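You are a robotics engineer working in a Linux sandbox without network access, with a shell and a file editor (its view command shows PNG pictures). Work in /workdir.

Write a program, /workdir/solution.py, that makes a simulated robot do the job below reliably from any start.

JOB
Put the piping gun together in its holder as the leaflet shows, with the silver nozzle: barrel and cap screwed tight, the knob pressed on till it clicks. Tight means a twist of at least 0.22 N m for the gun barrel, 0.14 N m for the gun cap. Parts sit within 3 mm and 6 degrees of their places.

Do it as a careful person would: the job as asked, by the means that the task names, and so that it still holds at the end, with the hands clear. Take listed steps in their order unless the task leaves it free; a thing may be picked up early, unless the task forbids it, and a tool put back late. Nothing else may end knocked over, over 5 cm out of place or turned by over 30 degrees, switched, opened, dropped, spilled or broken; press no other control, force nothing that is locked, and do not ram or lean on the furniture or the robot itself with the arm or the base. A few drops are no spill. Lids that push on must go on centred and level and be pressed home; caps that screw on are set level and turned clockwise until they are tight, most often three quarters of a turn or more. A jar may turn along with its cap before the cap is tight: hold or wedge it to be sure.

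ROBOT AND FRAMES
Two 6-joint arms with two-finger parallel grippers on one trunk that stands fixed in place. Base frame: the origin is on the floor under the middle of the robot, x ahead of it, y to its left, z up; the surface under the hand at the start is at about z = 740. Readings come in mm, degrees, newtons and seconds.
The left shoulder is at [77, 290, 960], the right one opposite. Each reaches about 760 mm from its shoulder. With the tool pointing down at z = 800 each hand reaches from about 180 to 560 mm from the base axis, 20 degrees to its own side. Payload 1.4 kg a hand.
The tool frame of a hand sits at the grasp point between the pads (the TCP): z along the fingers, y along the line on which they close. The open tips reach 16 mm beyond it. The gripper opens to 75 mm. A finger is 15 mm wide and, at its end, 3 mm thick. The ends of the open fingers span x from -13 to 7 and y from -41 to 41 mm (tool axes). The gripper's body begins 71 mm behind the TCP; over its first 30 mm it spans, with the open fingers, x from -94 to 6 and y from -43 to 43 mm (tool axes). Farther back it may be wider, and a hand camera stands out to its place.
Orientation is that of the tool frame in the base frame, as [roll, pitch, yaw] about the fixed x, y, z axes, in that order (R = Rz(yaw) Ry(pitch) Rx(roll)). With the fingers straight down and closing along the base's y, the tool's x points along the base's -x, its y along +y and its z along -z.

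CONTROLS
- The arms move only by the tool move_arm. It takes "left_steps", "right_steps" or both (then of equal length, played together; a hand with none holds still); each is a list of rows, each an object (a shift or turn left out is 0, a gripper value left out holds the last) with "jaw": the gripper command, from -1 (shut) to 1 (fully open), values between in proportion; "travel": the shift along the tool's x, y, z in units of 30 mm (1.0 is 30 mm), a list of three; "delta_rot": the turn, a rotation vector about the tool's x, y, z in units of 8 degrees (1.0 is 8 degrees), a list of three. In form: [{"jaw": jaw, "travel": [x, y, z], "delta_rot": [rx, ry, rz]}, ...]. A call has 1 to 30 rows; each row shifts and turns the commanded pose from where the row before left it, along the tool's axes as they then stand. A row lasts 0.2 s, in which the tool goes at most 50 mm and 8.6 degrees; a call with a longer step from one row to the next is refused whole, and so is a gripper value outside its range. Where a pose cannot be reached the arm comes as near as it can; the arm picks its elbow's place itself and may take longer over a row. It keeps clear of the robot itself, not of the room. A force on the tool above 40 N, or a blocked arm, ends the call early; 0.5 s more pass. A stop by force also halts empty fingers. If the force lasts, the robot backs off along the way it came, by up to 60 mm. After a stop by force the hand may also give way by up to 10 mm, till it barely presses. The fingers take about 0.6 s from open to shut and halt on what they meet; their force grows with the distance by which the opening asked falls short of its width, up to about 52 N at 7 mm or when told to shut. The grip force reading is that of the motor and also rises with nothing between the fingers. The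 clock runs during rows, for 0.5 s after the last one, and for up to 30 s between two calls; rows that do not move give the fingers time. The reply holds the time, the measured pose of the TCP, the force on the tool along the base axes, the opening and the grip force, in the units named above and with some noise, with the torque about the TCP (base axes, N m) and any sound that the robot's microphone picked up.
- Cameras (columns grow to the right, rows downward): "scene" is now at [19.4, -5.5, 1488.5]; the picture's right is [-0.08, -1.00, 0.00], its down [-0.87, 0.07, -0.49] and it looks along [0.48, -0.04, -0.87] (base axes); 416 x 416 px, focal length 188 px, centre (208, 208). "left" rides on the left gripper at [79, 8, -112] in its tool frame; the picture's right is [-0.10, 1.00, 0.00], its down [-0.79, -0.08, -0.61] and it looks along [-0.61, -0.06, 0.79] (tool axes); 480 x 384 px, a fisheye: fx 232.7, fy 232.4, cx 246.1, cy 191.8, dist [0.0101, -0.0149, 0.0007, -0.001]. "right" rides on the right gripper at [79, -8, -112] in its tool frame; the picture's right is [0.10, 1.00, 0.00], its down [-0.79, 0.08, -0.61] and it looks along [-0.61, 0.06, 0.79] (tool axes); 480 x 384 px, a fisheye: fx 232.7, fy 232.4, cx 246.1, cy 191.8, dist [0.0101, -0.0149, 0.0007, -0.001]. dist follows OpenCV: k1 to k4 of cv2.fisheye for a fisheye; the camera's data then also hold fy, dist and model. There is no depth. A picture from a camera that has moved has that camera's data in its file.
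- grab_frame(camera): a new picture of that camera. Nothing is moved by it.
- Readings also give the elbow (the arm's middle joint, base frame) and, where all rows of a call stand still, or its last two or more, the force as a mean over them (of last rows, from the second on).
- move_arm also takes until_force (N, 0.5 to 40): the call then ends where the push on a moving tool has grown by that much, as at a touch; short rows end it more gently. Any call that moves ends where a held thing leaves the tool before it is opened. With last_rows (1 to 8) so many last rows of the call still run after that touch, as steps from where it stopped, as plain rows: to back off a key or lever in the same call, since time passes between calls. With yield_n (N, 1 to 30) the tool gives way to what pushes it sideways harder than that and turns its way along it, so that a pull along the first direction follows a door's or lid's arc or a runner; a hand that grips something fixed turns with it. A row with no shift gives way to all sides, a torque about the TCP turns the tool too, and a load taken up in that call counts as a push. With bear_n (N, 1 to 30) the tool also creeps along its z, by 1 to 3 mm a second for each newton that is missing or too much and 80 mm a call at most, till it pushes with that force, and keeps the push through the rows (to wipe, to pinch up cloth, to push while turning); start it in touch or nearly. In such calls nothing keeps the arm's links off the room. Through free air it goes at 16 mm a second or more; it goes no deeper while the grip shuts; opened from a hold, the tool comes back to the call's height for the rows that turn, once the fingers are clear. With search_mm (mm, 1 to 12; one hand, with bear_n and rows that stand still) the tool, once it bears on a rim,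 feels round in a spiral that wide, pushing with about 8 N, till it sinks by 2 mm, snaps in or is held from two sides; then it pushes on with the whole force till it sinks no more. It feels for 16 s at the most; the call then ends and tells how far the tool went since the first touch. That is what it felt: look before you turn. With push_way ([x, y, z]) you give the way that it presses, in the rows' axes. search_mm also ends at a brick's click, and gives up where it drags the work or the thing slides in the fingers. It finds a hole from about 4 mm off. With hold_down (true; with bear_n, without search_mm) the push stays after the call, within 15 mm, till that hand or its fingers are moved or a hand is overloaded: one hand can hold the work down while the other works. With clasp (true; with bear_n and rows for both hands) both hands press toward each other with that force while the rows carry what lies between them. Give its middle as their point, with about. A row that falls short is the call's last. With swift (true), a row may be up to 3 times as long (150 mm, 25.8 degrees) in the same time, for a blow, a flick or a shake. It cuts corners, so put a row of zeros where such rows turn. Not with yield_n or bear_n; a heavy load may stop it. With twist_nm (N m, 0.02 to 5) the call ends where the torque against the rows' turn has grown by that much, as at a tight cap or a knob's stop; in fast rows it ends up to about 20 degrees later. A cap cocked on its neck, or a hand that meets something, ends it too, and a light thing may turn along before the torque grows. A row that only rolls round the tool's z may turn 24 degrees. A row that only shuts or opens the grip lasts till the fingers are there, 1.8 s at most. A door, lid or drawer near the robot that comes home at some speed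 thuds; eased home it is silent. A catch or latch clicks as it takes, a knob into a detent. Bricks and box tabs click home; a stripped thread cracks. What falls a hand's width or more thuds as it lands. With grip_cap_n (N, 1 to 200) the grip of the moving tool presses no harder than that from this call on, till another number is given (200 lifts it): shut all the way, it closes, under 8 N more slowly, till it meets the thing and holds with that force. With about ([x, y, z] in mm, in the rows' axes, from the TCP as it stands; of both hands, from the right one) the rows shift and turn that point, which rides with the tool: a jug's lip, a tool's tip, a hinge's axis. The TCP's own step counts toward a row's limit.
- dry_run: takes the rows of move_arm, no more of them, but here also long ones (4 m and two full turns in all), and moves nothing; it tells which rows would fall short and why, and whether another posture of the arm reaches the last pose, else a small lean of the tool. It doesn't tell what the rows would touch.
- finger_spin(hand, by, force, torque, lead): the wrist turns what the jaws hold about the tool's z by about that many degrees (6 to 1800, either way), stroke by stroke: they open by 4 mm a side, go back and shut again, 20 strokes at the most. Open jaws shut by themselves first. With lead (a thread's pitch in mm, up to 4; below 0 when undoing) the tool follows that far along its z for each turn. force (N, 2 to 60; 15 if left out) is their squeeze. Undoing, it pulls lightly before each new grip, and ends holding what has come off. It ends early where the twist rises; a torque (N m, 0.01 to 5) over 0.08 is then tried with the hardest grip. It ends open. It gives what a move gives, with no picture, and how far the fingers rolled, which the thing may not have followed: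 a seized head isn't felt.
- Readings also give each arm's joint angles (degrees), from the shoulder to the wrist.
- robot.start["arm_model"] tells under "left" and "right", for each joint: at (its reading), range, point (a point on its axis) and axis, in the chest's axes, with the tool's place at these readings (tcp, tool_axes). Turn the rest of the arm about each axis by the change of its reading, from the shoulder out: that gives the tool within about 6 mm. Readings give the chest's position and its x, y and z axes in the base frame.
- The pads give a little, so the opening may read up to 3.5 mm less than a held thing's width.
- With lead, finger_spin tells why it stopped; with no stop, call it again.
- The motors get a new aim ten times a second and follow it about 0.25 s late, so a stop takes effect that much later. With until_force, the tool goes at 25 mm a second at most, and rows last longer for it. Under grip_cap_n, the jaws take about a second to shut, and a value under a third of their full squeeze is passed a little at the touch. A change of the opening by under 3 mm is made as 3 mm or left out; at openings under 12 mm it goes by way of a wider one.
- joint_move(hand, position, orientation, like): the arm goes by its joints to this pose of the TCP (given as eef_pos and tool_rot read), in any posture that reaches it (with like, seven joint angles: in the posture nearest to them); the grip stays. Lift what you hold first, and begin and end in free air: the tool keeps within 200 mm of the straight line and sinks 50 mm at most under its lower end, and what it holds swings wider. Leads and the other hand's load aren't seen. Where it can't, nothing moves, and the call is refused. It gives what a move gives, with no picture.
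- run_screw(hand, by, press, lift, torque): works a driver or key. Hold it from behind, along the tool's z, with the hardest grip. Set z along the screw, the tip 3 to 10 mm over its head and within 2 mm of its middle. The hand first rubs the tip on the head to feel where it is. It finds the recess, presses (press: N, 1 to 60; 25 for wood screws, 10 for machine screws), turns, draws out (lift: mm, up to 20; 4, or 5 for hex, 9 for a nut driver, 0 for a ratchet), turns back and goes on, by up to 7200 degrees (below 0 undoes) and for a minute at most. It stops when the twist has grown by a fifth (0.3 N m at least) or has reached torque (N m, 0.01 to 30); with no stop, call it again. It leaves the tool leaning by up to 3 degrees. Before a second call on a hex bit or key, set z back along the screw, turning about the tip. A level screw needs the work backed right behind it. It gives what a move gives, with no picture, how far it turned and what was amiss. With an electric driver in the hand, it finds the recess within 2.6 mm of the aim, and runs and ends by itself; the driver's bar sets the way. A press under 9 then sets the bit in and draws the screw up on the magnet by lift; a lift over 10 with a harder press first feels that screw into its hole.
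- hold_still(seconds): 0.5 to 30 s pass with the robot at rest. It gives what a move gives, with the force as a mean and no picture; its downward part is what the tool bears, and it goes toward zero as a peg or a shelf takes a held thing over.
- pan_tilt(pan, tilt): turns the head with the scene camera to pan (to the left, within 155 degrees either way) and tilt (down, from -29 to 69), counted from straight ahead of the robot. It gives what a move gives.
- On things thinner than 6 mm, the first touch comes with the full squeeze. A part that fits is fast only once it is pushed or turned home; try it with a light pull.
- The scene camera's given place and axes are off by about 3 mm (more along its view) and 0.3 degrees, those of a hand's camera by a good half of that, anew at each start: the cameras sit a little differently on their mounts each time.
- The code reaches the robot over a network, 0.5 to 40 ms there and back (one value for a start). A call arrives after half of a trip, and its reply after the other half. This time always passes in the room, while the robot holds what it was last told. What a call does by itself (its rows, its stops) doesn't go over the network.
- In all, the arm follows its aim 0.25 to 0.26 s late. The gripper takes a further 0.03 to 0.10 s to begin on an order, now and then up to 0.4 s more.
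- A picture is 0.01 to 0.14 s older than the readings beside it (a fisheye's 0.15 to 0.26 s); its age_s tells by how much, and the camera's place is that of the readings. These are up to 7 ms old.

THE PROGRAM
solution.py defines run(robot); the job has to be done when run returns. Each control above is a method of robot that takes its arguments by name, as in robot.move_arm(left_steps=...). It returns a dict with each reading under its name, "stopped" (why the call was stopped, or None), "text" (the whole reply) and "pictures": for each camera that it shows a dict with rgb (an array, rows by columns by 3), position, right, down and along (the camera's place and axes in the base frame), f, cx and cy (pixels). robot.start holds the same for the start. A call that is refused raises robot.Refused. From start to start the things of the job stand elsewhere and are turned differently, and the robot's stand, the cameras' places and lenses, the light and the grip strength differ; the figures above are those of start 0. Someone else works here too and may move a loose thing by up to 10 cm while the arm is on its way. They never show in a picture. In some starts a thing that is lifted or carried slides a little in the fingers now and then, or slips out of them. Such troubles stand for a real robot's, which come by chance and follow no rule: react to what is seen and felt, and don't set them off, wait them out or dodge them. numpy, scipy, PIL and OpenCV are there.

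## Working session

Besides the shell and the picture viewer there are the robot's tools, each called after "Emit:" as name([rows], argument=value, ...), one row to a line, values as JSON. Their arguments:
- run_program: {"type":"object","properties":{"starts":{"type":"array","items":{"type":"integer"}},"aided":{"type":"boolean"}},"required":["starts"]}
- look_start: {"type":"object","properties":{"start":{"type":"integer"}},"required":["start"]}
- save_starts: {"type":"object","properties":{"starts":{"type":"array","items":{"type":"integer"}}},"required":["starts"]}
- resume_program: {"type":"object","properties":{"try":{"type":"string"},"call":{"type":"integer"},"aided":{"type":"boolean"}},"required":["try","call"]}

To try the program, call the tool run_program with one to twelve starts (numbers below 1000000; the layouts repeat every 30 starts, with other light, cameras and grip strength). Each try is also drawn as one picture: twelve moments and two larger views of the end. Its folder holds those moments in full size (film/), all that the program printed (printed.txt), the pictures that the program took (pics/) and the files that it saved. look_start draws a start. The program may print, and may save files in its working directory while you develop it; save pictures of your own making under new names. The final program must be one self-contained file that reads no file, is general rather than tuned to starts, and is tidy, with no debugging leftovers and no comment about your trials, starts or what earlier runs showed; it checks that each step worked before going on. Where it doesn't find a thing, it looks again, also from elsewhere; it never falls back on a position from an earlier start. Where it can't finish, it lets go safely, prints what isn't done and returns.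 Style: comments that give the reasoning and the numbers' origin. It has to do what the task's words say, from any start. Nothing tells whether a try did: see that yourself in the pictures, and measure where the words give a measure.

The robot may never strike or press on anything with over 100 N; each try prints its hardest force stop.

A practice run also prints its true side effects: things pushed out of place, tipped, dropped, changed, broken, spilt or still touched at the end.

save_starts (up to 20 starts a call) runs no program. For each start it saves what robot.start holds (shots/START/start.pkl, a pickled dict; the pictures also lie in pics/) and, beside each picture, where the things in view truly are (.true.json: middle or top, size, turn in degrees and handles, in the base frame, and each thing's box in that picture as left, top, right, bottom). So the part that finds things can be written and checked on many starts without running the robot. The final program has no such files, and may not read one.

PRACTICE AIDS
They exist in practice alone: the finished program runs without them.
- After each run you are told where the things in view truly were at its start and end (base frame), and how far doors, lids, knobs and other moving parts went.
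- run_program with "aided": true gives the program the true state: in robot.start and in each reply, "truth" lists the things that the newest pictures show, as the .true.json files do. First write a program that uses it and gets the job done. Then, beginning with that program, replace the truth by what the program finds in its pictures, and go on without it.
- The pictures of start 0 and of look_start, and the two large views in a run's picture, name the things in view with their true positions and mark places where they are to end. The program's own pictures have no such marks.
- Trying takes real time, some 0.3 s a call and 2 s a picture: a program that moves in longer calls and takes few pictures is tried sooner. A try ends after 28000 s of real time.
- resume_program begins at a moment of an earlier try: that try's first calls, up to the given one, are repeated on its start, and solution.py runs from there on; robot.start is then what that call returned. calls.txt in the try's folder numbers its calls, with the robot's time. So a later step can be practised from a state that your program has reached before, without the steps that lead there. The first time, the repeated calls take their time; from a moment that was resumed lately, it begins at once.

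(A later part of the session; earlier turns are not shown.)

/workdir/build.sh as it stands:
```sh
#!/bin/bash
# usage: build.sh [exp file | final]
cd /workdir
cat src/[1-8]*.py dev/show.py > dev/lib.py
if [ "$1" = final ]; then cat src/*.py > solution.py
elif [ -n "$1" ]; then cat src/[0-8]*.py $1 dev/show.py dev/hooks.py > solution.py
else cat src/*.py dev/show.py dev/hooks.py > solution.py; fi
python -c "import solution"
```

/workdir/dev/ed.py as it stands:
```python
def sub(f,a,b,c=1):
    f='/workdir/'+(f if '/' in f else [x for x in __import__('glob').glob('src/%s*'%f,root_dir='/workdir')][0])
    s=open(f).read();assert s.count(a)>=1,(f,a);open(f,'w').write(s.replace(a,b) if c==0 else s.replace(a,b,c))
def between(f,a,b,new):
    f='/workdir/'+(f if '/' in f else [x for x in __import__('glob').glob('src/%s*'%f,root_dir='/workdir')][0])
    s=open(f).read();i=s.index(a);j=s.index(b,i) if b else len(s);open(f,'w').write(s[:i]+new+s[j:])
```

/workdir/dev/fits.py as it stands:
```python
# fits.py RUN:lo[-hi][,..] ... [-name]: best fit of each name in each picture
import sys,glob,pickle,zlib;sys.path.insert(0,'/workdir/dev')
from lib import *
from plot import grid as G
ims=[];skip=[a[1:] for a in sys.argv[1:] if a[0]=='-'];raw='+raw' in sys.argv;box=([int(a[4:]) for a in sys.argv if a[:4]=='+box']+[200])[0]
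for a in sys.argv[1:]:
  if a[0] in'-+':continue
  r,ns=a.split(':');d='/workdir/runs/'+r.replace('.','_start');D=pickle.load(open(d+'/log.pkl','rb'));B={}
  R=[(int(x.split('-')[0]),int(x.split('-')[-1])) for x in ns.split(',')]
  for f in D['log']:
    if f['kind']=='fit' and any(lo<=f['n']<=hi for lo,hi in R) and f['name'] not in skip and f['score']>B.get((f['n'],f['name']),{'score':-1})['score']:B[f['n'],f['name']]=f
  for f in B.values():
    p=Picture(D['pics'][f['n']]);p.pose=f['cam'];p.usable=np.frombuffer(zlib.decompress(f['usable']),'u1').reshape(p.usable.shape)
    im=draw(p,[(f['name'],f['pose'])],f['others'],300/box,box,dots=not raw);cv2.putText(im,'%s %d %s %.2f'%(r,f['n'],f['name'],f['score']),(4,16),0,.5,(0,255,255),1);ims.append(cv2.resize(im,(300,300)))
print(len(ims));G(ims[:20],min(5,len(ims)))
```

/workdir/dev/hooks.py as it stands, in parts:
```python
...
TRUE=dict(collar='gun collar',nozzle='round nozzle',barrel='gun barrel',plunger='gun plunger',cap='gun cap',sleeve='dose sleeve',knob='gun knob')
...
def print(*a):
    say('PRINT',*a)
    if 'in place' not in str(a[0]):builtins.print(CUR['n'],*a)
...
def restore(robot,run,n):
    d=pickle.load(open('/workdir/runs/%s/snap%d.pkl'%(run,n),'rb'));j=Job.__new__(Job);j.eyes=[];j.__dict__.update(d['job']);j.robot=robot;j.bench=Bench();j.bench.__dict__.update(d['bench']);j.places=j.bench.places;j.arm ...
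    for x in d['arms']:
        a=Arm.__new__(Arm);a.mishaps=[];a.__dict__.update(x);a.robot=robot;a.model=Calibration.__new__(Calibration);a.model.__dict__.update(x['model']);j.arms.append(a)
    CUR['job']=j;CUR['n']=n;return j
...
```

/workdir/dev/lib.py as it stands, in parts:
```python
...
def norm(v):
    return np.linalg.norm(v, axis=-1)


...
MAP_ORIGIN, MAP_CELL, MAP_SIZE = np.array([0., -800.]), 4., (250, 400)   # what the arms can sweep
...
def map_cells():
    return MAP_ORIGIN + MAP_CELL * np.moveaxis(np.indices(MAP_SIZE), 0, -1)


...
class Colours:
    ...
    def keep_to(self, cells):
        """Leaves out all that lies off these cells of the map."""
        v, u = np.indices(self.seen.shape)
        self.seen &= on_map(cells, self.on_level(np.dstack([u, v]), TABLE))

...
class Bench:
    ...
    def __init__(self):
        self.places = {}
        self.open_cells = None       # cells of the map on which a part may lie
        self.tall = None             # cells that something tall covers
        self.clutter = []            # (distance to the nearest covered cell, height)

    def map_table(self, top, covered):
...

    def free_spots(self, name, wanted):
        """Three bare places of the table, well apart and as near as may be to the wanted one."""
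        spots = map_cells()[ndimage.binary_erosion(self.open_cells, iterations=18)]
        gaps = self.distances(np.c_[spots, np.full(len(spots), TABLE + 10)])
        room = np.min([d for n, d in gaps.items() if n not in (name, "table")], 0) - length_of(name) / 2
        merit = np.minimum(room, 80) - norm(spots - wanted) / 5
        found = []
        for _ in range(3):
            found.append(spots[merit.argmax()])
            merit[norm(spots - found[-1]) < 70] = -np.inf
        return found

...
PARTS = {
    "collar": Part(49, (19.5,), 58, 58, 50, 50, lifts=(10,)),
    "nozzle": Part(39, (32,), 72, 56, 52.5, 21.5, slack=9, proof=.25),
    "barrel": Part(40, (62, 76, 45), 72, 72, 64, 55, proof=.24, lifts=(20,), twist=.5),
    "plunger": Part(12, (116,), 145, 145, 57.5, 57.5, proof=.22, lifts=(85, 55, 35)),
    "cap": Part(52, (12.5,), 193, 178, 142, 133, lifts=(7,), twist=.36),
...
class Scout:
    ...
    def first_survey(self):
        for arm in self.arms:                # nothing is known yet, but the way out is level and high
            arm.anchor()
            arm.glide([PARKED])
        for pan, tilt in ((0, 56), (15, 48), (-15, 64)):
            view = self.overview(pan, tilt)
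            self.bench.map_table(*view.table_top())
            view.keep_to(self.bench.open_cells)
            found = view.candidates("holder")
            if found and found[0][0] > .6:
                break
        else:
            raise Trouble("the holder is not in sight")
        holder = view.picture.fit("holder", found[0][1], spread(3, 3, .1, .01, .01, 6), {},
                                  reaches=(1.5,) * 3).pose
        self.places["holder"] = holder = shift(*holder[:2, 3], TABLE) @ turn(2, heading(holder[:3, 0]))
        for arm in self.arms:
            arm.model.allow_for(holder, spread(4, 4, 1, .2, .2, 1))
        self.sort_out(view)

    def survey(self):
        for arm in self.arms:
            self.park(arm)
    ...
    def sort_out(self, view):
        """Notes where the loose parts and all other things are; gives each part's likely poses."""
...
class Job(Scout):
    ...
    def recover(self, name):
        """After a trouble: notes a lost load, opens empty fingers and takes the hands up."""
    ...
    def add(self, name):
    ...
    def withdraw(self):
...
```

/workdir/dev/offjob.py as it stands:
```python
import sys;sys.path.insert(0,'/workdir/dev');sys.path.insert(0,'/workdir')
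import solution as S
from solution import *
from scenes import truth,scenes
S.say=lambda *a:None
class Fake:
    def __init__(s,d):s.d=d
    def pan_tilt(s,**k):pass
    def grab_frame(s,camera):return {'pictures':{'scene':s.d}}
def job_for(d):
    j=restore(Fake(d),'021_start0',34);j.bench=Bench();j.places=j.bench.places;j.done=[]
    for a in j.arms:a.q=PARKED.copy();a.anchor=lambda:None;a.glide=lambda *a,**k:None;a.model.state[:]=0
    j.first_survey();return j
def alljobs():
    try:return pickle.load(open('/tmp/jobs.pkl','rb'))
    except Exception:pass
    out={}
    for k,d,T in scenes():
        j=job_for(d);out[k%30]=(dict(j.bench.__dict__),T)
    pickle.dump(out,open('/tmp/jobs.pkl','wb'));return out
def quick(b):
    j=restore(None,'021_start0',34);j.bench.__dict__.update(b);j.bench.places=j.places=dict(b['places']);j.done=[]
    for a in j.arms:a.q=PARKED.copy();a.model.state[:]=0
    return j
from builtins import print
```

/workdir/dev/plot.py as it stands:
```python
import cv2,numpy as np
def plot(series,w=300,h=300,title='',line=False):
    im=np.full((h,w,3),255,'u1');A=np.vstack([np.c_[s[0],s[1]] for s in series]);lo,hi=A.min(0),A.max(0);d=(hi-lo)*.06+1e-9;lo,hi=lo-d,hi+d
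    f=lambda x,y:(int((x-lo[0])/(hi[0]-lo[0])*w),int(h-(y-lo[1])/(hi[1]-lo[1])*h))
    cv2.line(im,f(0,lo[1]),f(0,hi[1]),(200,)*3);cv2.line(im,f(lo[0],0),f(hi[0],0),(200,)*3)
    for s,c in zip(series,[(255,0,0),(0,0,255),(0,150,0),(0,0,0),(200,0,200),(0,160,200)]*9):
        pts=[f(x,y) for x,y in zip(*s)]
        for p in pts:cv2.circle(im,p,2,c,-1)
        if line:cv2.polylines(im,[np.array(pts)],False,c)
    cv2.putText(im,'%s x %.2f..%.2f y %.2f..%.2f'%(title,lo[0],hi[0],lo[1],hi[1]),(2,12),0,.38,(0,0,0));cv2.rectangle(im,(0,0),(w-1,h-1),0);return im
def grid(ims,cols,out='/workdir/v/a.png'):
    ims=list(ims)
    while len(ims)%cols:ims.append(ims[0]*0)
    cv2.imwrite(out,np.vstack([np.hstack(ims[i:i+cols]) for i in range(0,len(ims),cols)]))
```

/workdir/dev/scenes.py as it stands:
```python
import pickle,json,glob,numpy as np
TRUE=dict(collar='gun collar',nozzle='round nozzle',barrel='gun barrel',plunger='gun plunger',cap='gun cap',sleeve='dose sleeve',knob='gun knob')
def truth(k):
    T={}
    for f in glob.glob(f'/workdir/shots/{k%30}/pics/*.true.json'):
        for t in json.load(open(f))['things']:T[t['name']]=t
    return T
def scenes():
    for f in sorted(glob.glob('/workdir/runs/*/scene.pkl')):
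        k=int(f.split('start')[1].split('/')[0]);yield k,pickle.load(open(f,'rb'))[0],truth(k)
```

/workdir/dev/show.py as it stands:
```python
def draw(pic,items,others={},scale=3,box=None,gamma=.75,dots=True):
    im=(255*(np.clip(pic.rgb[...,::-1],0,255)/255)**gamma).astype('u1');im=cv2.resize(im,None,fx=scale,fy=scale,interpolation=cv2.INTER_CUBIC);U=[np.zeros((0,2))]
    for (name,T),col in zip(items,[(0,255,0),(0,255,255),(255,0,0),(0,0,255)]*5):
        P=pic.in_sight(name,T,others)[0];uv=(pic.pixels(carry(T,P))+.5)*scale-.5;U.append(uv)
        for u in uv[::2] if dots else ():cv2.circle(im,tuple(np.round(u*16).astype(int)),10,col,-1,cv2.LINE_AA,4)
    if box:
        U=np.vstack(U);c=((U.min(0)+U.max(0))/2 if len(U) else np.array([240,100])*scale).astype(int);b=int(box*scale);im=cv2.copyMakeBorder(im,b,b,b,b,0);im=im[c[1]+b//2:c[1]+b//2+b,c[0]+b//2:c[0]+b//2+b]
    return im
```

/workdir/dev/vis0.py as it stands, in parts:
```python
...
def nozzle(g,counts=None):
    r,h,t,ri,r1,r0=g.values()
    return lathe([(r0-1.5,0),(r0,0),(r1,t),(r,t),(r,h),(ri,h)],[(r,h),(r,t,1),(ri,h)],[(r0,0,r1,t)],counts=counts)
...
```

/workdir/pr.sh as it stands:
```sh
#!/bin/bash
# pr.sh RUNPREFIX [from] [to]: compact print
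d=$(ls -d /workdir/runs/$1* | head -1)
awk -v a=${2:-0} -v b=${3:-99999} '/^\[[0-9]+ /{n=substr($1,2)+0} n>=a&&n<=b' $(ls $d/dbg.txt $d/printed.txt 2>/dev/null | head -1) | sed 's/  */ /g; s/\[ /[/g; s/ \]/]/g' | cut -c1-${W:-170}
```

```bash
cd /workdir; cat dev/t_rec3.py; cat exp/drop.py; cat exp/nudge.py; cat dev/hooks.py
```

```text
# t_rec3.py RUNGLOB[:lo-hi] : re-run recognise, compare with the truth
from offjob import *
import glob,time
from builtins import print
np.set_printoptions(precision=0)
verbose='-v' in sys.argv;stat={}
for a in [a for a in sys.argv[1:] if a[0]!='-']:
  r,_,ns=a.partition(':');lo,hi=map(int,(ns or '0-99999').split('-'))
  for d in sorted(glob.glob('/workdir/runs/'+r.replace('.','_start'))):
    D=pickle.load(open(d+'/log.pkl','rb'));j=quick(D['bench'])
    for x in D['log']:
        if x['kind']!='rec' or not lo<=x['n']<=hi:continue
        n,name=x['n'],x['name'];p=Picture(D['pics'][n]);p.pose=x['cam'];p.usable=np.frombuffer(zlib.decompress(x['usable']),'u1').reshape(p.usable.shape)
        j.places.clear();j.places.update(x['places']);j.done=x['done'];S.LOG.clear();t0=time.process_time()
        q=j.recognise(p,name,x['target']);t=D['pics'][n]['truth'];t=t['things'] if isinstance(t,dict) else t
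        t=[y for y in t or () if y['name']==TRUE[name]];t=t[0] if t else None
        there=t is not None and norm(np.array(t['centre'])-x['target'])<70
        sc=max(y['score'] for y in S.LOG if y['kind']=='fit')
        if q is None:k='miss' if there else 'none'
        else:k='ok' if t and norm(middle_of(name,q)-t['centre'])<16 and (abs(angle_between(q[:3,2],Z)-t['tilt'])<8 or name=='sleeve') else 'WRONG'
        stat[name,k]=stat.get((name,k),0)+1
        if verbose or k not in('ok','none'):print(d[-12:],n,name,k,'%.2f'%sc,*([] if q is None else [middle_of(name,q),'tilt %.0f head %.0f'%(angle_between(q[:3,2],Z),heading(q[:3,2]))]),t and (t['centre'],t['tilt']),'%.0fs'%(time.process_time()-t0),flush=True)
print(sorted(stat.items()))

# ======== experiment: drop each part once
_put_on=Job.put_on
DROPPED=set()
def put_on_drop(s,arm):
    name=arm.holds
    if name in DROPPED:return _put_on(s,arm)
    DROPPED.add(name);rng=np.random.default_rng(int(abs(arm.q).sum()*1000))
    part=PARTS[name];tools,cost=s.approaches(arm,name,arm.held)
    if cost.min()<np.inf and rng.random()<.7:
        goal=arm.model.angles(shift(0,0,part.clear+20-part.rest)@tools[cost.argmin()])
        way=s.bench.route(arm,goal,arm.width);f=rng.uniform(.15,.7)
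        arm.glide([arm.q+f*(way[0]-arm.q)])
    say('DROP',name,arm.load[:3,3].round(),'tilt',angle_between(arm.load[:3,2],Z))
    arm.play([arm.aim]*4,opening(name,6),grip_cap_n=200)
    raise Trouble('test drop of the '+name)
Job.put_on=put_on_drop


def run(robot):
    job = Job(robot)
    for step in (job.assemble, job.withdraw):
        try:
            step()
        except (Trouble, robot.Refused) as trouble:
            print(f"Stopped: {trouble}.")
    left = [name for name in PARTS if name not in job.done]
    print(f"Not done: {', '.join(left)}." if left else "The piping gun is put together.")


# ======== experiment: no grip at first; push it or lay another part aside
_pick,_way=Job.pick,Job.in_the_way
TRIED=set();BUSY=[]
def pick_x(s,name):
    if name in TRIED or BUSY:return _pick(s,name)
    TRIED.add(name);BUSY.append(1)
    try:s.make_room(name)
    finally:BUSY.clear()
    raise Trouble('test room for the '+name)
def way_x(s,name):
    if not BUSY:return _way(s,name)
    loose=[o for o in s.places if o not in('holder',name,*s.done)]
    rng=np.random.default_rng(int(abs(s.arms[0].q).sum()*1000+abs(s.arms[1].q).sum()*1000))
    return loose[rng.integers(len(loose))] if loose and rng.random()<.4 else None
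Job.pick=pick_x;Job.in_the_way=way_x


def run(robot):
    job = Job(robot)
    for step in (job.assemble, job.withdraw):
        try:
            step()
        except (Trouble, robot.Refused) as trouble:
            print(f"Stopped: {trouble}.")
    left = [name for name in PARTS if name not in job.done]
    print(f"Not done: {', '.join(left)}." if left else "The piping gun is put together.")


# ======== dev hooks
import pickle,time,os,zlib
np.set_printoptions(precision=2,suppress=True,linewidth=220)
LOG=[];PICS={};CUR={'n':0,'t':0,'arm':None,'truth':None}
TRUE=dict(collar='gun collar',nozzle='round nozzle',barrel='gun barrel',plunger='gun plunger',cap='gun cap',sleeve='dose sleeve',knob='gun knob')
import builtins
def say(*a):
    with open('dbg.txt','a') as f:builtins.print('[%d %.0f]'%(CUR['n'],CUR['t']),*[('%.2f'%x if isinstance(x,float) else x) for x in a],file=f)
def print(*a):
    say('PRINT',*a)
    if 'in place' not in str(a[0]):builtins.print(CUR['n'],*a)
class Spy:
    def __init__(s,r): s._r=r;s.start=r.start;s.Refused=r.Refused
    def __getattr__(s,k):
        f=getattr(s._r,k)
        def g(**kw):
            r=f(**kw);CUR['n']+=1;CUR['t']=r.get('t',CUR['t'])
            if k=='grab_frame':CUR['truth']=r.get('truth');CUR['pic']=r['pictures'][kw['camera']];PICS[CUR['n']]=dict(CUR['pic'],truth=CUR['truth'],camera=kw['camera'])
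            x={a:b for a,b in r.items() if not a.startswith(('left_','right_','chest','head','right joints','left joints')) and a not in('t','text','pictures','truth','stopped','taken')}
            if k=='dry_run':pass
            elif x or r.get('stopped'):say('!!',k,r.get('stopped'),x)
            elif k=='move_arm' and not r['text'].startswith('t:'):say('!! text',r['text'].split('\nt:')[0][:300])
            return r
        return g
def truth_of(name):
    t=CUR['truth'];t=t['things'] if isinstance(t,dict) and 'things' in t else t
    for x in t or ():
        if x['name']==TRUE.get(name):return '%s yaw %s tilt %s'%(x['centre'],x['yaw'],x['tilt'])
    return ''
_fit=Picture.fit
def fit(s,name,guess,doubt,others,*a,**k):
    f=_fit(s,name,guess,doubt,others,*a,**k)
    if s.dist is not None:
        d=amounts(inverse(guess)@f.pose)
        if not CUR.get('quiet'):say('  fit',name,f.score,'d',d,'mid',middle_of(name,f.pose).round(1),'tilt %.1f'%angle_between(f.pose[:3,2],Z),truth_of(name))
        LOG.append(dict(kind='fit',n=CUR['n'],name=name,guess=guess,doubt=doubt,others=dict(others),pose=f.pose,score=f.score,cam=s.pose,usable=zlib.compress(s.usable.tobytes())))
    return f
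Picture.fit=fit
_play=Arm.play
def play(s,aims,width=None,**k):
    try:_play(s,aims,width,**k)
    finally:
        T=s.load if s.holds else s.tool@shift(PINCH);H=CUR.get('job') and CUR['job'].places.get('holder')
        LOG.append(dict(kind='move',n=CUR['n'],t=CUR['t'],arm=s.name,q=s.q,aim=s.aim,tool=s.tool,holds=s.holds,held=s.held,F=s.reading('contact_force'),M=s.reading('wrist_torque'),w=s.width))
        if H is not None and H is not False and s.holds and norm((inverse(H)@T)[:2,3])<15:
            L=inverse(H)@T;e=s.lead(s.held[:3,3])
            say('   .',s.holds,L[:3,3].round(1),'tilt',np.degrees(L[:2,2]).round(1),'spin %.1f'%heading(L[:3,0]),'lead',e.round(1),'F',s.reading('contact_force'),'Mz',s.reading('wrist_torque')[2],'w',s.width,s.reading('grip_force'))
Arm.play=play
def traced(cls,names):
    for n in names:
        if hasattr(cls,n):
            def mk(f,n):
                def g(s,*a,**k):
                    say('>',n,*[x.name if isinstance(x,Arm) else x for x in a if isinstance(x,(str,Arm,int,float))])
                    if n=='add':snap()
                    try:
                        r=f(s,*a,**k)
                        if isinstance(r,(bool,np.bool_)):say('<',n,r)
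                        if n=='stroke':say('<',n,*r)
                        return r
                    except Trouble as e:say('<',n,'TROUBLE',e);raise
                return g
            setattr(cls,n,mk(getattr(cls,n),n))
traced(Job,'first_survey survey calibrate inspect find pick put_on put_down let_go fasten stroke press confirm recover add make_room'.split());traced(Arm,['rub'])
_match=Colours.match
def match(s,name,pose,tint,reach=12):
    r=_match(s,name,pose,tint,reach)
    return r
Colours.match=match
_rec=Job.recognise
def rec(s,pic,name,target):
    LOG.append(dict(kind='rec',n=CUR['n'],name=name,target=target,places=dict(s.places),done=list(s.done),cam=pic.pose,usable=zlib.compress(pic.usable.tobytes())))
    CUR['quiet']=True
    try:r=_rec(s,pic,name,target)
    finally:CUR['quiet']=False
    say('  recognise',name,*(['None'] if r is None else [middle_of(name,r).round(1),'tilt %.0f head %.0f'%(angle_between(r[:3,2],Z),heading(r[:3,2]))]),'truth',truth_of(name));return r
Job.recognise=rec
_ta=Colours.table_around
def ta(s,name,pose):
    r=_ta(s,name,pose);say('  around',r,'overlap',s.match(name,pose,s.tint(name),reach=1)[0]);return r
Colours.table_around=ta
_tw=Job.twist
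def tw(s,arm):
    t=_tw(s,arm);say('   twist',t,'Mz',arm.reading('wrist_torque')[2],'yaw %.1f'%heading(arm.tool[:3,1]),'lag %.1f'%wrap(heading(arm.tool[:3,1])-heading(arm.model.tool(arm.aim)[:3,1])),carry(inverse(s.places['holder'])@arm.tool,PINCH).round(1),arm.reading('contact_force'),arm.width,arm.reading('grip_force'));return t
Job.twist=tw
_sink=Arm.sink
def sink(s,tool,point,creep,force):
    g=_sink(s,tool,point,creep,force);m=-s.miss(tool,point);c=s.model.camera(s.q)[0][:3,3]-carry(s.tool,point);c=unit(c*[1,1,0])
    say('  sink',s.holds,s.name,'gap',g,'away %.2f side %.2f'%(-m@c,m@np.cross(Z,c)),'pitch %.0f'%angle_between(s.tool[:3,2],-Z),'Fz',s.reading('contact_force')[2]);return g
Arm.sink=sink
_ml=Job.measure_load
def ml(s,arm,pic):
    h=arm.held;_ml(s,arm,pic);d=amounts(shift(-PINCH)@arm.held@inverse(h)@shift(PINCH));say('  load',arm.holds,'moved',d.round(1),'SLID' if norm(d[:3])>2.5 or norm(d[3:])>3 else '')
Job.measure_load=ml
def snap(tag=''):
    j=CUR['job'];say('SNAP',tag)
    pickle.dump(dict(job={k:v for k,v in j.__dict__.items() if k not in('robot','arms','bench','places')},bench=j.bench.__dict__,arms=[{**{k:v for k,v in a.__dict__.items() if k not in('robot','model','reply')},'reply':{k:v for k,v in a.reply.items() if k!='pictures'},'model':a.model.__dict__} for a in j.arms]),open('snap%d.pkl'%CUR['n'],'wb'))
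def restore(robot,run,n):
    d=pickle.load(open('/workdir/runs/%s/snap%d.pkl'%(run,n),'rb'));j=Job.__new__(Job);j.eyes=[];j.__dict__.update(d['job']);j.robot=robot;j.bench=Bench();j.bench.__dict__.update(d['bench']);j.places=j.bench.places;j.arms=[]
    for x in d['arms']:
        a=Arm.__new__(Arm);a.mishaps=[];a.__dict__.update(x);a.robot=robot;a.model=Calibration.__new__(Calibration);a.model.__dict__.update(x['model']);j.arms.append(a)
    CUR['job']=j;CUR['n']=n;return j
_init=Job.__init__
def init(s,r):_init(s,r);CUR['job']=s
Job.__init__=init
_run=run
def run(robot):
    t0=time.process_time()
    try:_run(Spy(robot))
    finally:
        say('cpu',time.process_time()-t0);j=CUR['job']
        pickle.dump(dict(log=LOG,pics=PICS,bench=j.bench.__dict__,models=[a.model.__dict__ for a in j.arms]),open('log.pkl','wb'))
```

```bash
cd /workdir; ./build.sh; cd dev; (timeout 560 python t_rec3.py '031.*' > /tmp/rec_031.txt 2>&1 &) ; timeout 560 python t_rec3.py '032.*' > /tmp/rec_032.txt 2>&1; sleep 5; tail -30 /tmp/rec_031.txt /tmp/rec_032.txt
```

```text
tail: option used in invalid context -- 3
```

```bash
cat /tmp/rec_031.txt; echo ----; cat /tmp/rec_032.txt; pgrep -fa t_rec3
```

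```text
031_start126 563 plunger WRONG 0.51 [ 240. -138.  751.] tilt 95 head -168 ([220.0, -145.0, 749.0], 98) 1s
031_start132 583 cap WRONG 0.64 [408. 724. 786.] tilt 57 head 90 ([546.0, 64.0, 749.0], 0) 1s
031_start132 586 cap WRONG 0.68 [432. 713. 783.] tilt 45 head 90 ([546.0, 64.0, 749.0], 0) 1s
031_start132 589 cap WRONG 0.47 [411. 750. 766.] tilt 71 head 91 ([546.0, 64.0, 749.0], 0) 1s
031_start132 592 cap WRONG 0.69 [414. 732. 777.] tilt 59 head 91 ([546.0, 64.0, 749.0], 0) 1s
031_start140 124 nozzle WRONG 0.28 [289. 440. 752.] tilt 67 head -18 ([453.0, -200.0, 752.0], 68) 0s
031_start140 127 nozzle WRONG 0.36 [273. 468. 753.] tilt 86 head -91 ([453.0, -200.0, 752.0], 68) 1s
031_start140 257 barrel miss 0.27 ([242.0, -157.0, 760.0], 90) 4s
031_start145 129 collar WRONG 0.41 [387. 677. 790.] tilt 55 head 89 ([375.0, -239.0, 765.0], 90) 2s
031_start145 432 nozzle WRONG 0.88 [489.   5. 753.] tilt 67 head 131 ([474.0, 21.0, 757.0], 0) 1s
031_start145 527 nozzle WRONG 0.29 [327. 480. 752.] tilt 67 head 177 ([386.0, -1.0, 799.0], 0) 1s
031_start145 530 nozzle WRONG 0.30 [294. 484. 752.] tilt 66 head 90 ([386.0, -1.0, 799.0], 0) 0s
031_start145 541 nozzle WRONG 0.37 [302. 479. 752.] tilt 67 head -15 ([386.0, -1.0, 799.0], 0) 0s
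031_start145 544 nozzle WRONG 0.34 [300. 482. 753.] tilt 58 head -5 ([386.0, -1.0, 799.0], 0) 1s
031_start145 547 nozzle WRONG 0.27 [298. 489. 752.] tilt 67 head 90 ([386.0, -1.0, 799.0], 0) 1s
031_start145 550 nozzle WRONG 0.29 [329. 478. 752.] tilt 67 head -170 ([386.0, -1.0, 799.0], 0) 1s
[(('barrel', 'miss'), 1), (('barrel', 'ok'), 23), (('cap', 'WRONG'), 4), (('cap', 'ok'), 9), (('collar', 'WRONG'), 1), (('collar', 'none'), 1), (('collar', 'ok'), 26), (('knob', 'ok'), 17), (('nozzle', 'WRONG'), 9), (('nozzle', 'none'), 3), (('nozzle', 'ok'), 22), (('plunger', 'WRONG'), 1), (('plunger', 'ok'), 50), (('sleeve', 'ok'), 8)]
----
032_start140 151 nozzle WRONG 0.41 [319. 438. 752.] tilt 66 head 90 ([326.0, -170.0, 752.0], 68) 0s
032_start140 154 nozzle WRONG 0.31 [331. 431. 752.] tilt 67 head 172 ([326.0, -170.0, 752.0], 68) 1s
032_start140 157 nozzle WRONG 0.28 [262. 462. 778.] tilt 104 head -86 ([326.0, -170.0, 752.0], 68) 1s
032_start140 160 nozzle WRONG 0.28 [297. 412. 752.] tilt 67 head 34 ([326.0, -170.0, 752.0], 68) 1s
032_start140 163 nozzle WRONG 0.29 [272. 437. 752.] tilt 67 head 86 ([326.0, -170.0, 752.0], 68) 0s
032_start153 265 barrel miss 0.33 ([431.0, 220.0, 778.0], 63) 3s
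/032_start67 134 nozzle WRONG 0.30 [ 431. -350.  753.] tilt 81 head 90 ([429.0, -336.0, 752.0], 68) 1s
/032_start67 275 barrel miss 0.30 ([444.0, -11.0, 760.0], 90) 4s
[(('barrel', 'miss'), 2), (('barrel', 'none'), 6), (('barrel', 'ok'), 102), (('cap', 'ok'), 13), (('collar', 'ok'), 13), (('knob', 'ok'), 13), (('nozzle', 'WRONG'), 6), (('nozzle', 'none'), 2), (('nozzle', 'ok'), 25), (('plunger', 'ok'), 11), (('sleeve', 'ok'), 14)]
```

```bash
cd /workdir; python dev/fits.py 032.140:151-163 -holder +raw; ./pr.sh 032_start140 140 175 | cut -c1-170 | head -50
```

```text
5
[142 235] > inspect nozzle
[145 242] recognise nozzle None truth [326.0, -170.0, 752.0] yaw 106.0 tilt 68
[148 245] recognise nozzle None truth [326.0, -170.0, 752.0] yaw 106.0 tilt 68
[148 245] < inspect False
[148 245] > inspect nozzle
[151 250] around 0.96 overlap 0.55
[151 250] recognise nozzle [319.2 438.4 752.2] tilt 66 head 90 truth [326.0, -170.0, 752.0] yaw 106.0 tilt 68
[154 257] around 0.89 overlap 0.80
[154 257] recognise nozzle [331. 431.1 752.1] tilt 67 head 172 truth [326.0, -170.0, 752.0] yaw 106.0 tilt 68
[157 262] recognise nozzle None truth [326.0, -170.0, 752.0] yaw 106.0 tilt 68
[160 266] around 0.82 overlap 0.84
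[160 266] recognise nozzle [297.4 412.3 752.3] tilt 67 head 34 truth [326.0, -170.0, 752.0] yaw 106.0 tilt 68
[163 270] around 0.89 overlap 0.73
[163 270] recognise nozzle [271.9 437.5 752.1] tilt 67 head 86 truth [326.0, -170.0, 752.0] yaw 106.0 tilt 68
[163 270] < inspect False
[163 270] > inspect nozzle
[167 278] around 1.00 overlap 0.68
[167 278] recognise nozzle [327.4 -169.6 751.7] tilt 67 head 141 truth [326.0, -170.0, 752.0] yaw 106.0 tilt 68
[170 282] around 1.00 overlap 0.69
[170 282] recognise nozzle [328.3 -169. 751.4] tilt 67 head 141 truth [326.0, -170.0, 752.0] yaw 106.0 tilt 68
[170 282] < inspect True
[170 282] > pick nozzle
[174 292] fit nozzle 0.23 d [-0.06 0.63 -0.13 -0.08 0.44 0.12] mid [328.1 -169.6 751.6] tilt 67.3 [326.0, -170.0, 752.0] yaw 106.0 tilt 68
```

View /workdir/v/a.png

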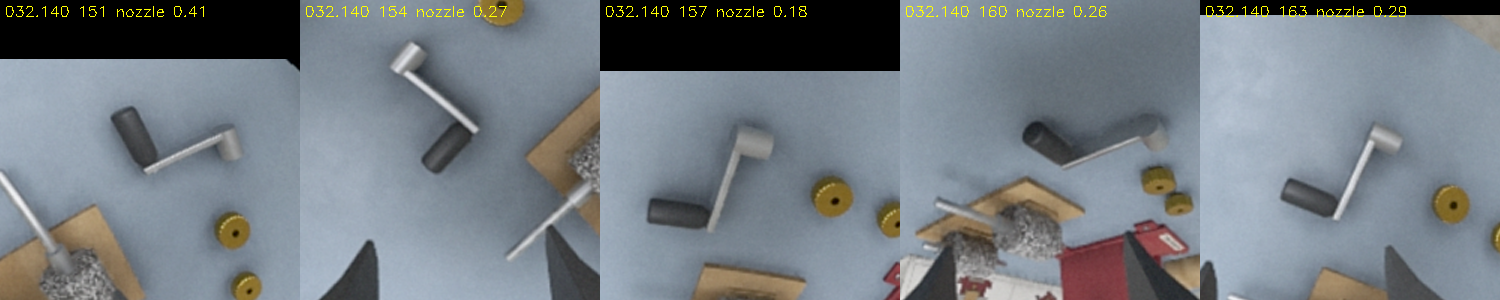

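```bash
cd /workdir; ./pr.sh 032_start140 118 150 | cut -c1-170 | head -40; ls runs/032_start140 | head -30; ls runs/032_start140/pics | head -80 | tr '\n' ' '
```

```text
[118 192] . collar [-0.1 -0.5 50.] tilt [0.1 -0.3] spin 59.9 lead [-7.7 -7.8 -12.6] F [0.4, -0.5, 6.5] Mz -0.04 w 48.30 29.40
[119 193] . collar [-0.4 -0.6 49.5] tilt [0.3 -0.1] spin 60.0 lead [-12.1 -11.7 -16.7] F [-2.4, -1.1, 6.5] Mz -0.06 w 48.30 29.40
[119 193] sink collar right gap -0.47 away -0.76 side -0.11 pitch 30 Fz 6.50
[119 193] > let_go right
[120 194] . collar [0. -0.3 50.7] tilt [0.1 -0.2] spin 60.0 lead [-0.4 -0.3 -1.1] F [-1.0, -1.2, -1.2] Mz -0.01 w 48.30 29.10
[121 195] . collar [-0.8 -0.1 50.7] tilt [0.3 -0.3] spin 60.1 lead [0.3 -0.6 -1.2] F [-0.8, -0.7, 0.4] Mz -0.01 w 63.30 0.00
[122 196] > confirm collar 54 right
[124 198] fit holder 0.66 d [-0.17 0.33 0.07 0.06 -0.03 0.07] mid [387. -49.5 768.9] tilt 0.1 
[124 198] fit collar 0.81 d [0.17 0.26 0.13 0.1 -0.13 0.08] mid [387.3 -49.5 801.1] tilt 0.2 [385.0, -49.0, 802.0] yaw -30.0 tilt 0
[124 198] < confirm True
[124 198] PRINT The collar is in place.
[124 198] > add nozzle
[124 198] SNAP 
[124 198] > find nozzle
[124 198] > survey
[127 204] > inspect nozzle
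[130 212] around 1.00 overlap 0.87
[130 212] recognise nozzle [376.6 -151.7 757.4] tilt 0 head -93 truth [375.0, -151.0, 757.0] yaw 163.0 tilt 0
[130 212] < inspect True
[130 212] > pick nozzle
[130 212] > make_room nozzle
[136 226] < pick TROUBLE test room for the nozzle
[136 226] < add TROUBLE test room for the nozzle
[136 226] PRINT Trouble: test room for the nozzle.
[136 226] > recover nozzle
[139 230] > add nozzle
[139 230] SNAP 
[139 230] > find nozzle
[139 230] > survey
[142 235] > inspect nozzle
[145 242] recognise nozzle None truth [326.0, -170.0, 752.0] yaw 106.0 tilt 68
[148 245] recognise nozzle None truth [326.0, -170.0, 752.0] yaw 106.0 tilt 68
[148 245] < inspect False
[148 245] > inspect nozzle
calls.txt
dbg.txt
film
film.png
log.pkl
pics
printed.txt
snap124.pkl
snap139.pkl
snap215.pkl
snap230.pkl
snap396.pkl
snap405.pkl
snap44.pkl
snap456.pkl
snap493.pkl
snap665.pkl
snap680.pkl
snap729.pkl
snap745.pkl
snap79.pkl
solution.py
000_left.json 000_left.png 000_right.json 000_right.png 000_scene.json 000_scene.png 008_scene.json 008_scene.png 012_left.json 012_left.png 016_left.json 016_left.png 020_left.json 020_left.png 024_left.json 024_left.png 028_left.json 028_left.png 032_left.json 032_left.png 038_right.json 038_right.png 042_right.json 042_right.png 047_right.json 047_right.png 051_right.json 051_right.png 055_right.json 055_right.png 059_right.json 059_right.png 063_scene.json 063_scene.png 067_right.json 067_right.png 070_right.json 070_right.png 074_right.json 074_right.png 077_right.json 077_right.png 083_right.json 083_right.png 087_right.json 087_right.png 104_scene.json 104_scene.png 108_right.json 108_right.png 111_right.json 111_right.png 114_right.json 114_right.png 121_right.json 121_right.png 126_right.json 126_right.png 129_right.json 129_right.png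 150_right.json 150_right.png 154_scene.json 154_scene.png 157_right.json 157_right.png 171_scene.json 171_scene.png 174_left.json 174_left.png 177_left.json 177_left.png 181_left.json 181_left.png 184_left.json 184_left.png 187_left.json 187_left.png 191_left.json 191_left.png 
```

```bash
cd /workdir; ./pr.sh 031_start145 425 445 | cut -c1-170 | head -20; python dev/fits.py 031.145:428-440 -holder +raw; cat dev/offjob.py; ls dev
```

```text
[425 553] !! hold_still None {'stops so far': '1, the hardest at 44 N'}
[426 553] fit holder 0.50 d [-0.92 0.67 0.07 0.06 0.03 0.1] mid [383. 1.9 768.9] tilt 0.1 
[426 553] fit collar 0.45 d [0.36 0.18 -0.01 0.19 -0.12 0.08] mid [384.2 1.4 801.] tilt 0.2 [385.0, 0.0, 802.0] yaw 30.0 tilt 180
[426 553] < confirm True
[426 553] PRINT The collar is in place.
[426 553] > add nozzle
[426 553] SNAP 
[426 553] > find nozzle
[426 553] > survey
[427 559] !! move_arm None {'stops so far': '1, the hardest at 44 N'}
[428 560] !! pan_tilt None {'stops so far': '1, the hardest at 44 N'}
[429 560] > inspect nozzle
[430 567] !! move_arm None {'stops so far': '1, the hardest at 44 N'}
[431 568] !! hold_still None {'stops so far': '1, the hardest at 44 N'}
[432 568] around 0.97 overlap 0.83
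[432 568] recognise nozzle [473.1 23.5 756.2] tilt 0 head -15 truth [474.0, 21.0, 757.0] yaw -180.0 tilt 0
[432 568] < inspect True
[432 568] > pick nozzle
[433 570] !! move_arm None {'stops so far': '1, the hardest at 44 N'}
[434 572] !! hold_still None {'stops so far': '1, the hardest at 44 N'}
3
import sys;sys.path.insert(0,'/workdir/dev');sys.path.insert(0,'/workdir')
import solution as S
from solution import *
from scenes import truth,scenes
S.say=lambda *a:None
class Fake:
    def __init__(s,d):s.d=d
    def pan_tilt(s,**k):pass
    def grab_frame(s,camera):return {'pictures':{'scene':s.d}}
def job_for(d):
    j=restore(Fake(d),'021_start0',34);j.bench=Bench();j.places=j.bench.places;j.done=[]
    for a in j.arms:a.q=PARKED.copy();a.anchor=lambda:None;a.glide=lambda *a,**k:None;a.model.state[:]=0
    j.first_survey();return j
def alljobs():
    try:return pickle.load(open('/tmp/jobs.pkl','rb'))
    except Exception:pass
    out={}
    for k,d,T in scenes():
        j=job_for(d);out[k%30]=(dict(j.bench.__dict__),T)
    pickle.dump(out,open('/tmp/jobs.pkl','wb'));return out
def quick(b):
    j=restore(None,'021_start0',34);j.bench.__dict__.update(b);j.bench.places=j.places=dict(b['places']);j.done=[]
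    for a in j.arms:a.q=PARKED.copy();a.model.state[:]=0
    return j
from builtins import print
G.pkl
ba0.py
cal1.py
cal2.py
cal3.py
cal4.py
cal5.py
cal6.py
cal7.py
cal8.py
core0.py
e1.py
e2.py
e3.py
ed.py
fing.py
fits.py
fits2.py
g.pkl
hooks.py
inhand.py
lib.py
mont.py
moves.py
off.py
offjob.py
plot.py
rows.pkl
scenes.py
show.py
sinks.py
steps.py
t7.py
t_bar.py
t_coh.py
t_dbg.py
t_depth.py
t_dims.py
t_empty.py
t_empty2.py
t_feas.py
t_feas2.py
t_load.py
t_load2.py
t_mouth.py
t_moves.py
t_noz.py
t_park.py
t_rec.py
t_rec2.py
t_rec3.py
t_refit.py
t_refit2.py
t_route.py
t_self.py
t_self2.py
t_self3.py
t_self4.py
t_self5.py
t_self6.py
t_self7.py
t_self8.py
t_survey.py
t_sv2.py
t_tab.py
t_tmp.py
t_why2.py
t_wrist.py
vis0.py
why.py
```

```bash
cd /workdir; cat dev/t_why2.py | head -30; cd dev; python t_why2.py 031.145:432 nozzle 2>&1 | tail -20
```

```text
from why import *
from collections import Counter
def limits(j,name,pitches=PITCHES):
    pose=j.places[name];print(name,middle_of(name,pose),pose[:3,2].round(2).tolist());rows=[]
    for arm,pitch,hold in product(j.arms,pitches,PARTS[name].holds):
        spun=pose@turn(2,heading(pose[2,:2])) if is_lying(pose) and name!='collar' else pose
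        tools=spun@spins(name)@pinch(hold,pitch);tools=tools[(tools[:,2,2]<-.6)&(np.abs(tools[:,2,1])<.55)]
        for T in tools:
            q=np.array([arm.model.angles(shift(0,0,z)@T) for z in(0,22,45)]);jr=joint_room(q).min()
            room=j.bench.room(arm,np.nan_to_num(q),opening(name,5),(name,'table')).min()
            rows.append((min(jr-3,room-2),jr,room,arm,pitch,q[0]))
    for m,jr,room,arm,pitch,q in ranked(rows)[:4]:
        print(arm.name,'pitch',pitch,'joint room %.0f room %.0f'%(jr,room),q);why(j,arm,q,opening(name,5),3)
if __name__=='__main__':
    r,n=sys.argv[1].split(':');j,arm,m=at(r,int(n));limits(j,sys.argv[2])
left pitch -45 joint room 42 room 15 [ 33.  54.  75.  30.  81. -18.]
  3 nozzle [ 3. 26.  6.  4.] [497.  35. 761.]
  3 nozzle [  3. -26.   6.   4.] [457.   1. 761.]
  10 table [ 6. 26. 15.  2.] [497.  35. 751.]
  tool z [0.24, -0.28, -0.93] x [-0.61, 0.7, -0.37] elbow [ 250.  170. 1115.] wrist [ 442.   47. 1008.] [464.  33. 938.]
right pitch -55 joint room 30 room 11 [35. 59. 65. 47. 98. 88.]
  3 nozzle [ 3. 26.  6.  4.] [498.  33. 766.]
  3 nozzle [  3. -26.   6.   4.] [456.   2. 757.]
  6 table [  6. -26.  15.   2.] [457.   4. 748.]
  tool z [0.24, -0.06, -0.97] x [-0.56, 0.8, -0.19] elbow [ 259. -155. 1094.] wrist [ 452.  -16. 1010.] [462.  -9. 937.]
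left pitch -55 joint room 25 room 11 [ 37.  61.  60.  46.  93. -21.]
  3 nozzle [ 3. 26.  6.  4.] [498.  33. 766.]
  3 nozzle [  3. -26.   6.   4.] [456.   2. 757.]
  6 table [  6. -26.  15.   2.] [457.   4. 748.]
  tool z [0.24, -0.06, -0.97] x [-0.56, 0.8, -0.19] elbow [ 255.  145. 1085.] wrist [ 448.    0. 1009.] [462.  -9. 937.]
right pitch 80 joint room 27 room 7 [ 37.  59.  65.  47.  74. -91.]
  3 nozzle [  3. -26.   6.   4.] [502.  29. 765.]
  3 nozzle [ 3. 26.  6.  4.] [460.  -2. 757.]
  6 table [ 6. 26. 15.  2.] [462.  -2. 748.]
  tool z [-0.02, 0.28, -0.96] x [0.61, -0.76, -0.23] elbow [ 255. -150. 1094.] wrist [ 445.   -6. 1011.] [455.   0. 938.]
```

View /workdir/v/a.png

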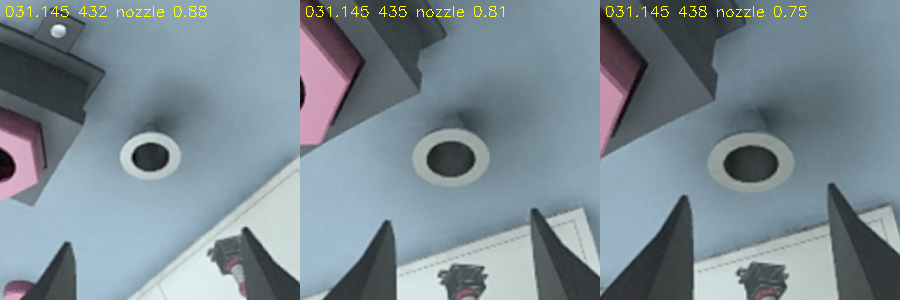

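```bash
cd /workdir/dev; cat scenes.py | head -30; python - <<'E'
from offjob import *
J=alljobs()
import collections
D=collections.defaultdict(list)
for k,(b,T) in J.items():
    h=b['places']['holder'][:2,3]
    items=T.items() if isinstance(T,dict) else [(t['name'],t) for t in T]
    for n,t in items:
        try:D[n].append(norm(np.array(t['centre'][:2])-h))
        except Exception as e:pass
for n,v in D.items():print(n,len(v),'%.0f %.0f'%(min(v),max(v)))
E
```

```text
import pickle,json,glob,numpy as np
TRUE=dict(collar='gun collar',nozzle='round nozzle',barrel='gun barrel',plunger='gun plunger',cap='gun cap',sleeve='dose sleeve',knob='gun knob')
def truth(k):
    T={}
    for f in glob.glob(f'/workdir/shots/{k%30}/pics/*.true.json'):
        for t in json.load(open(f))['things']:T[t['name']]=t
    return T
def scenes():
    for f in sorted(glob.glob('/workdir/runs/*/scene.pkl')):
        k=int(f.split('start')[1].split('/')[0]);yield k,pickle.load(open(f,'rb'))[0],truth(k)
gun collar 30 101 346
round nozzle 30 70 354
gun plunger 30 85 349
dose sleeve 30 86 318
gun barrel 30 72 312
gun cap 30 105 305
gun knob 30 89 310
star nozzle 30 148 159
nozzle block 30 184 195
mill crank 20 494 502
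leaflet 4 285 349
thumb nut 8 581 644
long shaft roller 8 529 534
roller rest 5 555 560
short shaft roller 5 561 567
```

```bash
cd /workdir; PYTHONPATH=dev python - <<'E'
from ed import *
sub('70','''        self.tall = None             # cells that something tall covers
''','''        self.tall = None             # cells that something tall covers
        self.foreign = np.zeros(MAP_SIZE, bool)      # cells next to the mill's small parts
''')
sub('70','''    def free_spots(self''','''    def fence_off(self):
        """At the start, what lies far out is the mill's. Its crank could pass for a fallen nozzle."""
        far = norm(map_cells() - self.places["holder"][:2, 3]) > 410
        for aside, _ in self.clutter:
            self.foreign |= far & (aside < 40)

    def free_spots(self''')
sub('80','''        self.sort_out(view)

    def survey''','''        self.sort_out(view)
        self.bench.fence_off()

    def survey''')
sub('80','''        view.keep_to(self.bench.open_cells)
        for name in ("holder", *self.done):''','''        view.keep_to(self.bench.open_cells & ~self.bench.foreign)
        for name in ("holder", *self.done):''')
E
./build.sh; cd dev; cat > t_fence.py <<'E'
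from offjob import *
ims=[]
for k,d,T in list(scenes())[:30:4]:
    j=job_for(d);b=j.bench
    im=np.zeros(MAP_SIZE+(3,),np.uint8);im[b.open_cells]=90;im[b.tall]=(0,0,160);im[b.foreign&b.open_cells]=(0,160,160);im[b.clutter[0][0]==0]=255
    for n,t in T.items():
        c=((np.array(t['centre'][:2])-MAP_ORIGIN)/4).astype(int);cv2.circle(im,(int(c[1]),int(c[0])),3,(0,255,0) if n in TRUE.values() else (255,0,255),-1)
    ims.append(im[::-1,::-1])
cv2.imwrite('/workdir/v/a.png',np.vstack([np.hstack(ims[:4]),np.hstack(ims[4:8])]))
E
python t_fence.py
```

```text
(no output)
```

View /workdir/v/a.png

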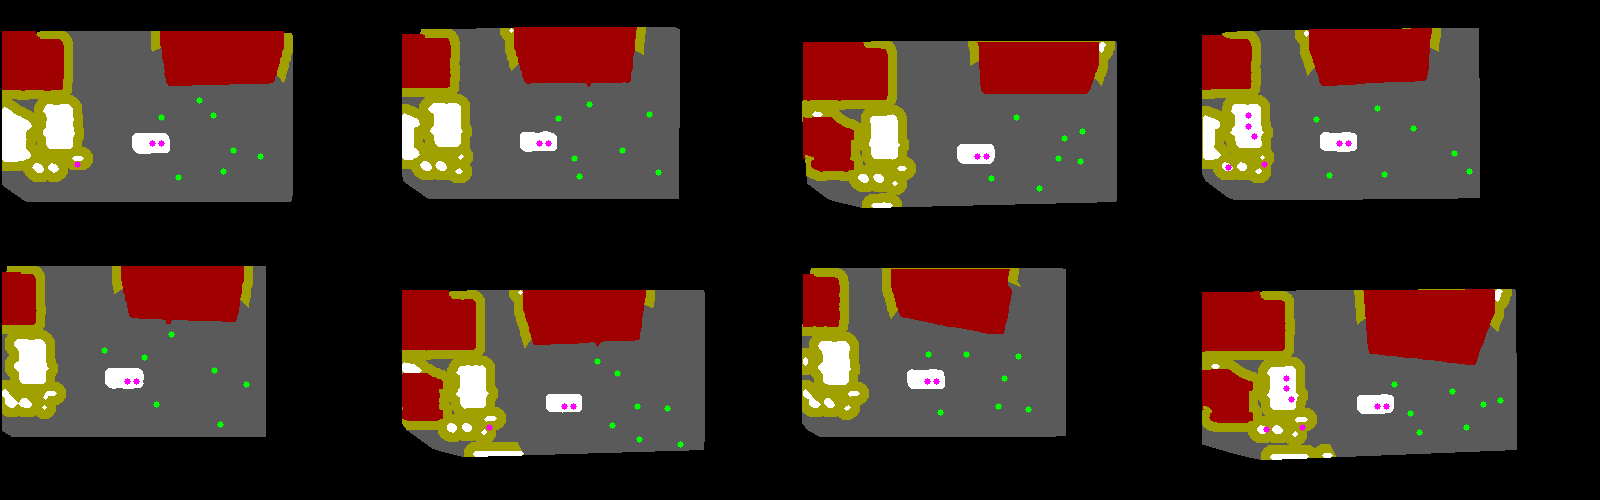

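```bash
cd /workdir; ls runs/032_start153/snap*; grep -n "SNAP\|PRINT" runs/032_start153/dbg.txt | sed -n 1,30p | cut -c1-140; ls exp; sed -n 228,245p runs/032_start153/calls.txt | cut -c1-150; tail -3 runs/032_start153/calls.txt | cut -c1-150
```

```text
runs/032_start153/snap135.pkl
runs/032_start153/snap150.pkl
runs/032_start153/snap201.pkl
runs/032_start153/snap216.pkl
runs/032_start153/snap240.pkl
runs/032_start153/snap303.pkl
runs/032_start153/snap367.pkl
runs/032_start153/snap414.pkl
runs/032_start153/snap45.pkl
runs/032_start153/snap490.pkl
runs/032_start153/snap557.pkl
runs/032_start153/snap627.pkl
runs/032_start153/snap703.pkl
runs/032_start153/snap83.pkl
17:[45 100] SNAP 
44:[80 148] PRINT Trouble: test room for the collar.
47:[83 152] SNAP 
95:[135 204] PRINT The collar is in place.
97:[135 204] SNAP 
108:[147 230] PRINT Trouble: test room for the nozzle.
111:[150 234] SNAP 
160:[201 289] PRINT The nozzle is in place.
162:[201 289] SNAP 
173:[213 317] PRINT Trouble: test room for the barrel.
176:[216 321] SNAP 
195:[236 361] PRINT Trouble: stopped in row 10 (left hand): the held thing left the tool; the commanded pose is now the measured one.
198:[240 366] SNAP 
233:[300 485] PRINT Trouble: the barrel is no longer there.
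236:[303 489] SNAP 
267:[364 620] PRINT Trouble: the barrel is nowhere to be seen.
270:[367 623] SNAP 
297:[411 713] PRINT Trouble: the barrel is no longer there.
300:[414 717] SNAP 
337:[487 871] PRINT Trouble: the barrel is nowhere to be seen.
340:[490 875] SNAP 
372:[554 1021] PRINT Trouble: the barrel is nowhere to be seen.
375:[557 1026] SNAP 
410:[624 1168] PRINT Trouble: the barrel is nowhere to be seen.
413:[627 1172] SNAP 
450:[700 1321] PRINT Trouble: the barrel is nowhere to be seen.
453:[703 1325] SNAP 
465:[715 1353] PRINT Trouble: the barrel is no longer there.
466:[715 1353] PRINT Stopped: the barrel could not be fitted.
467:[716 1357] PRINT Not done: barrel, plunger, cap, sleeve, knob.
common.py
drop.py
e10.py
e11.py
e12.py
e13.py
e30.py
e31.py
e4.py
e5.py
e6.py
e7.py
e8.py
e9.py
nudge.py
wrist.py
228 346.1 s hold_still
229 346.1 s grab_frame
230 347.6 s move_arm
231 348.3 s move_arm
232 350.9 s move_arm
233 352.2 s move_arm
234 353.3 s hold_still
235 353.3 s grab_frame
236 360.7 s move_arm
237 361.8 s move_arm
238 362.8 s move_arm
239 364.3 s move_arm
240 365.7 s move_arm
241 366.4 s joint_move
242 370.4 s move_arm
243 371.4 s pan_tilt
244 371.5 s grab_frame
245 376.5 s move_arm
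714 1352.9 s hold_still
715 1352.9 s grab_frame
716 1357.4 s move_arm
```

```bash
cd /workdir; cat > exp/res.py <<'E'


def run(robot):
    job = restore(robot, '032_start153', 240)
    for name in [n for n in PARTS if n not in job.done][:1]:
        for attempt in range(5):
            try:
                if attempt:
                    job.recover(name)
                job.add(name)
                print(f"The {name} is in place.")
                break
            except (Trouble, robot.Refused) as trouble:
                print(f"Trouble: {trouble}.")
    job.withdraw()
E
./build.sh exp/res.py; ls runs | tail -1
```

```text
032_start67
```

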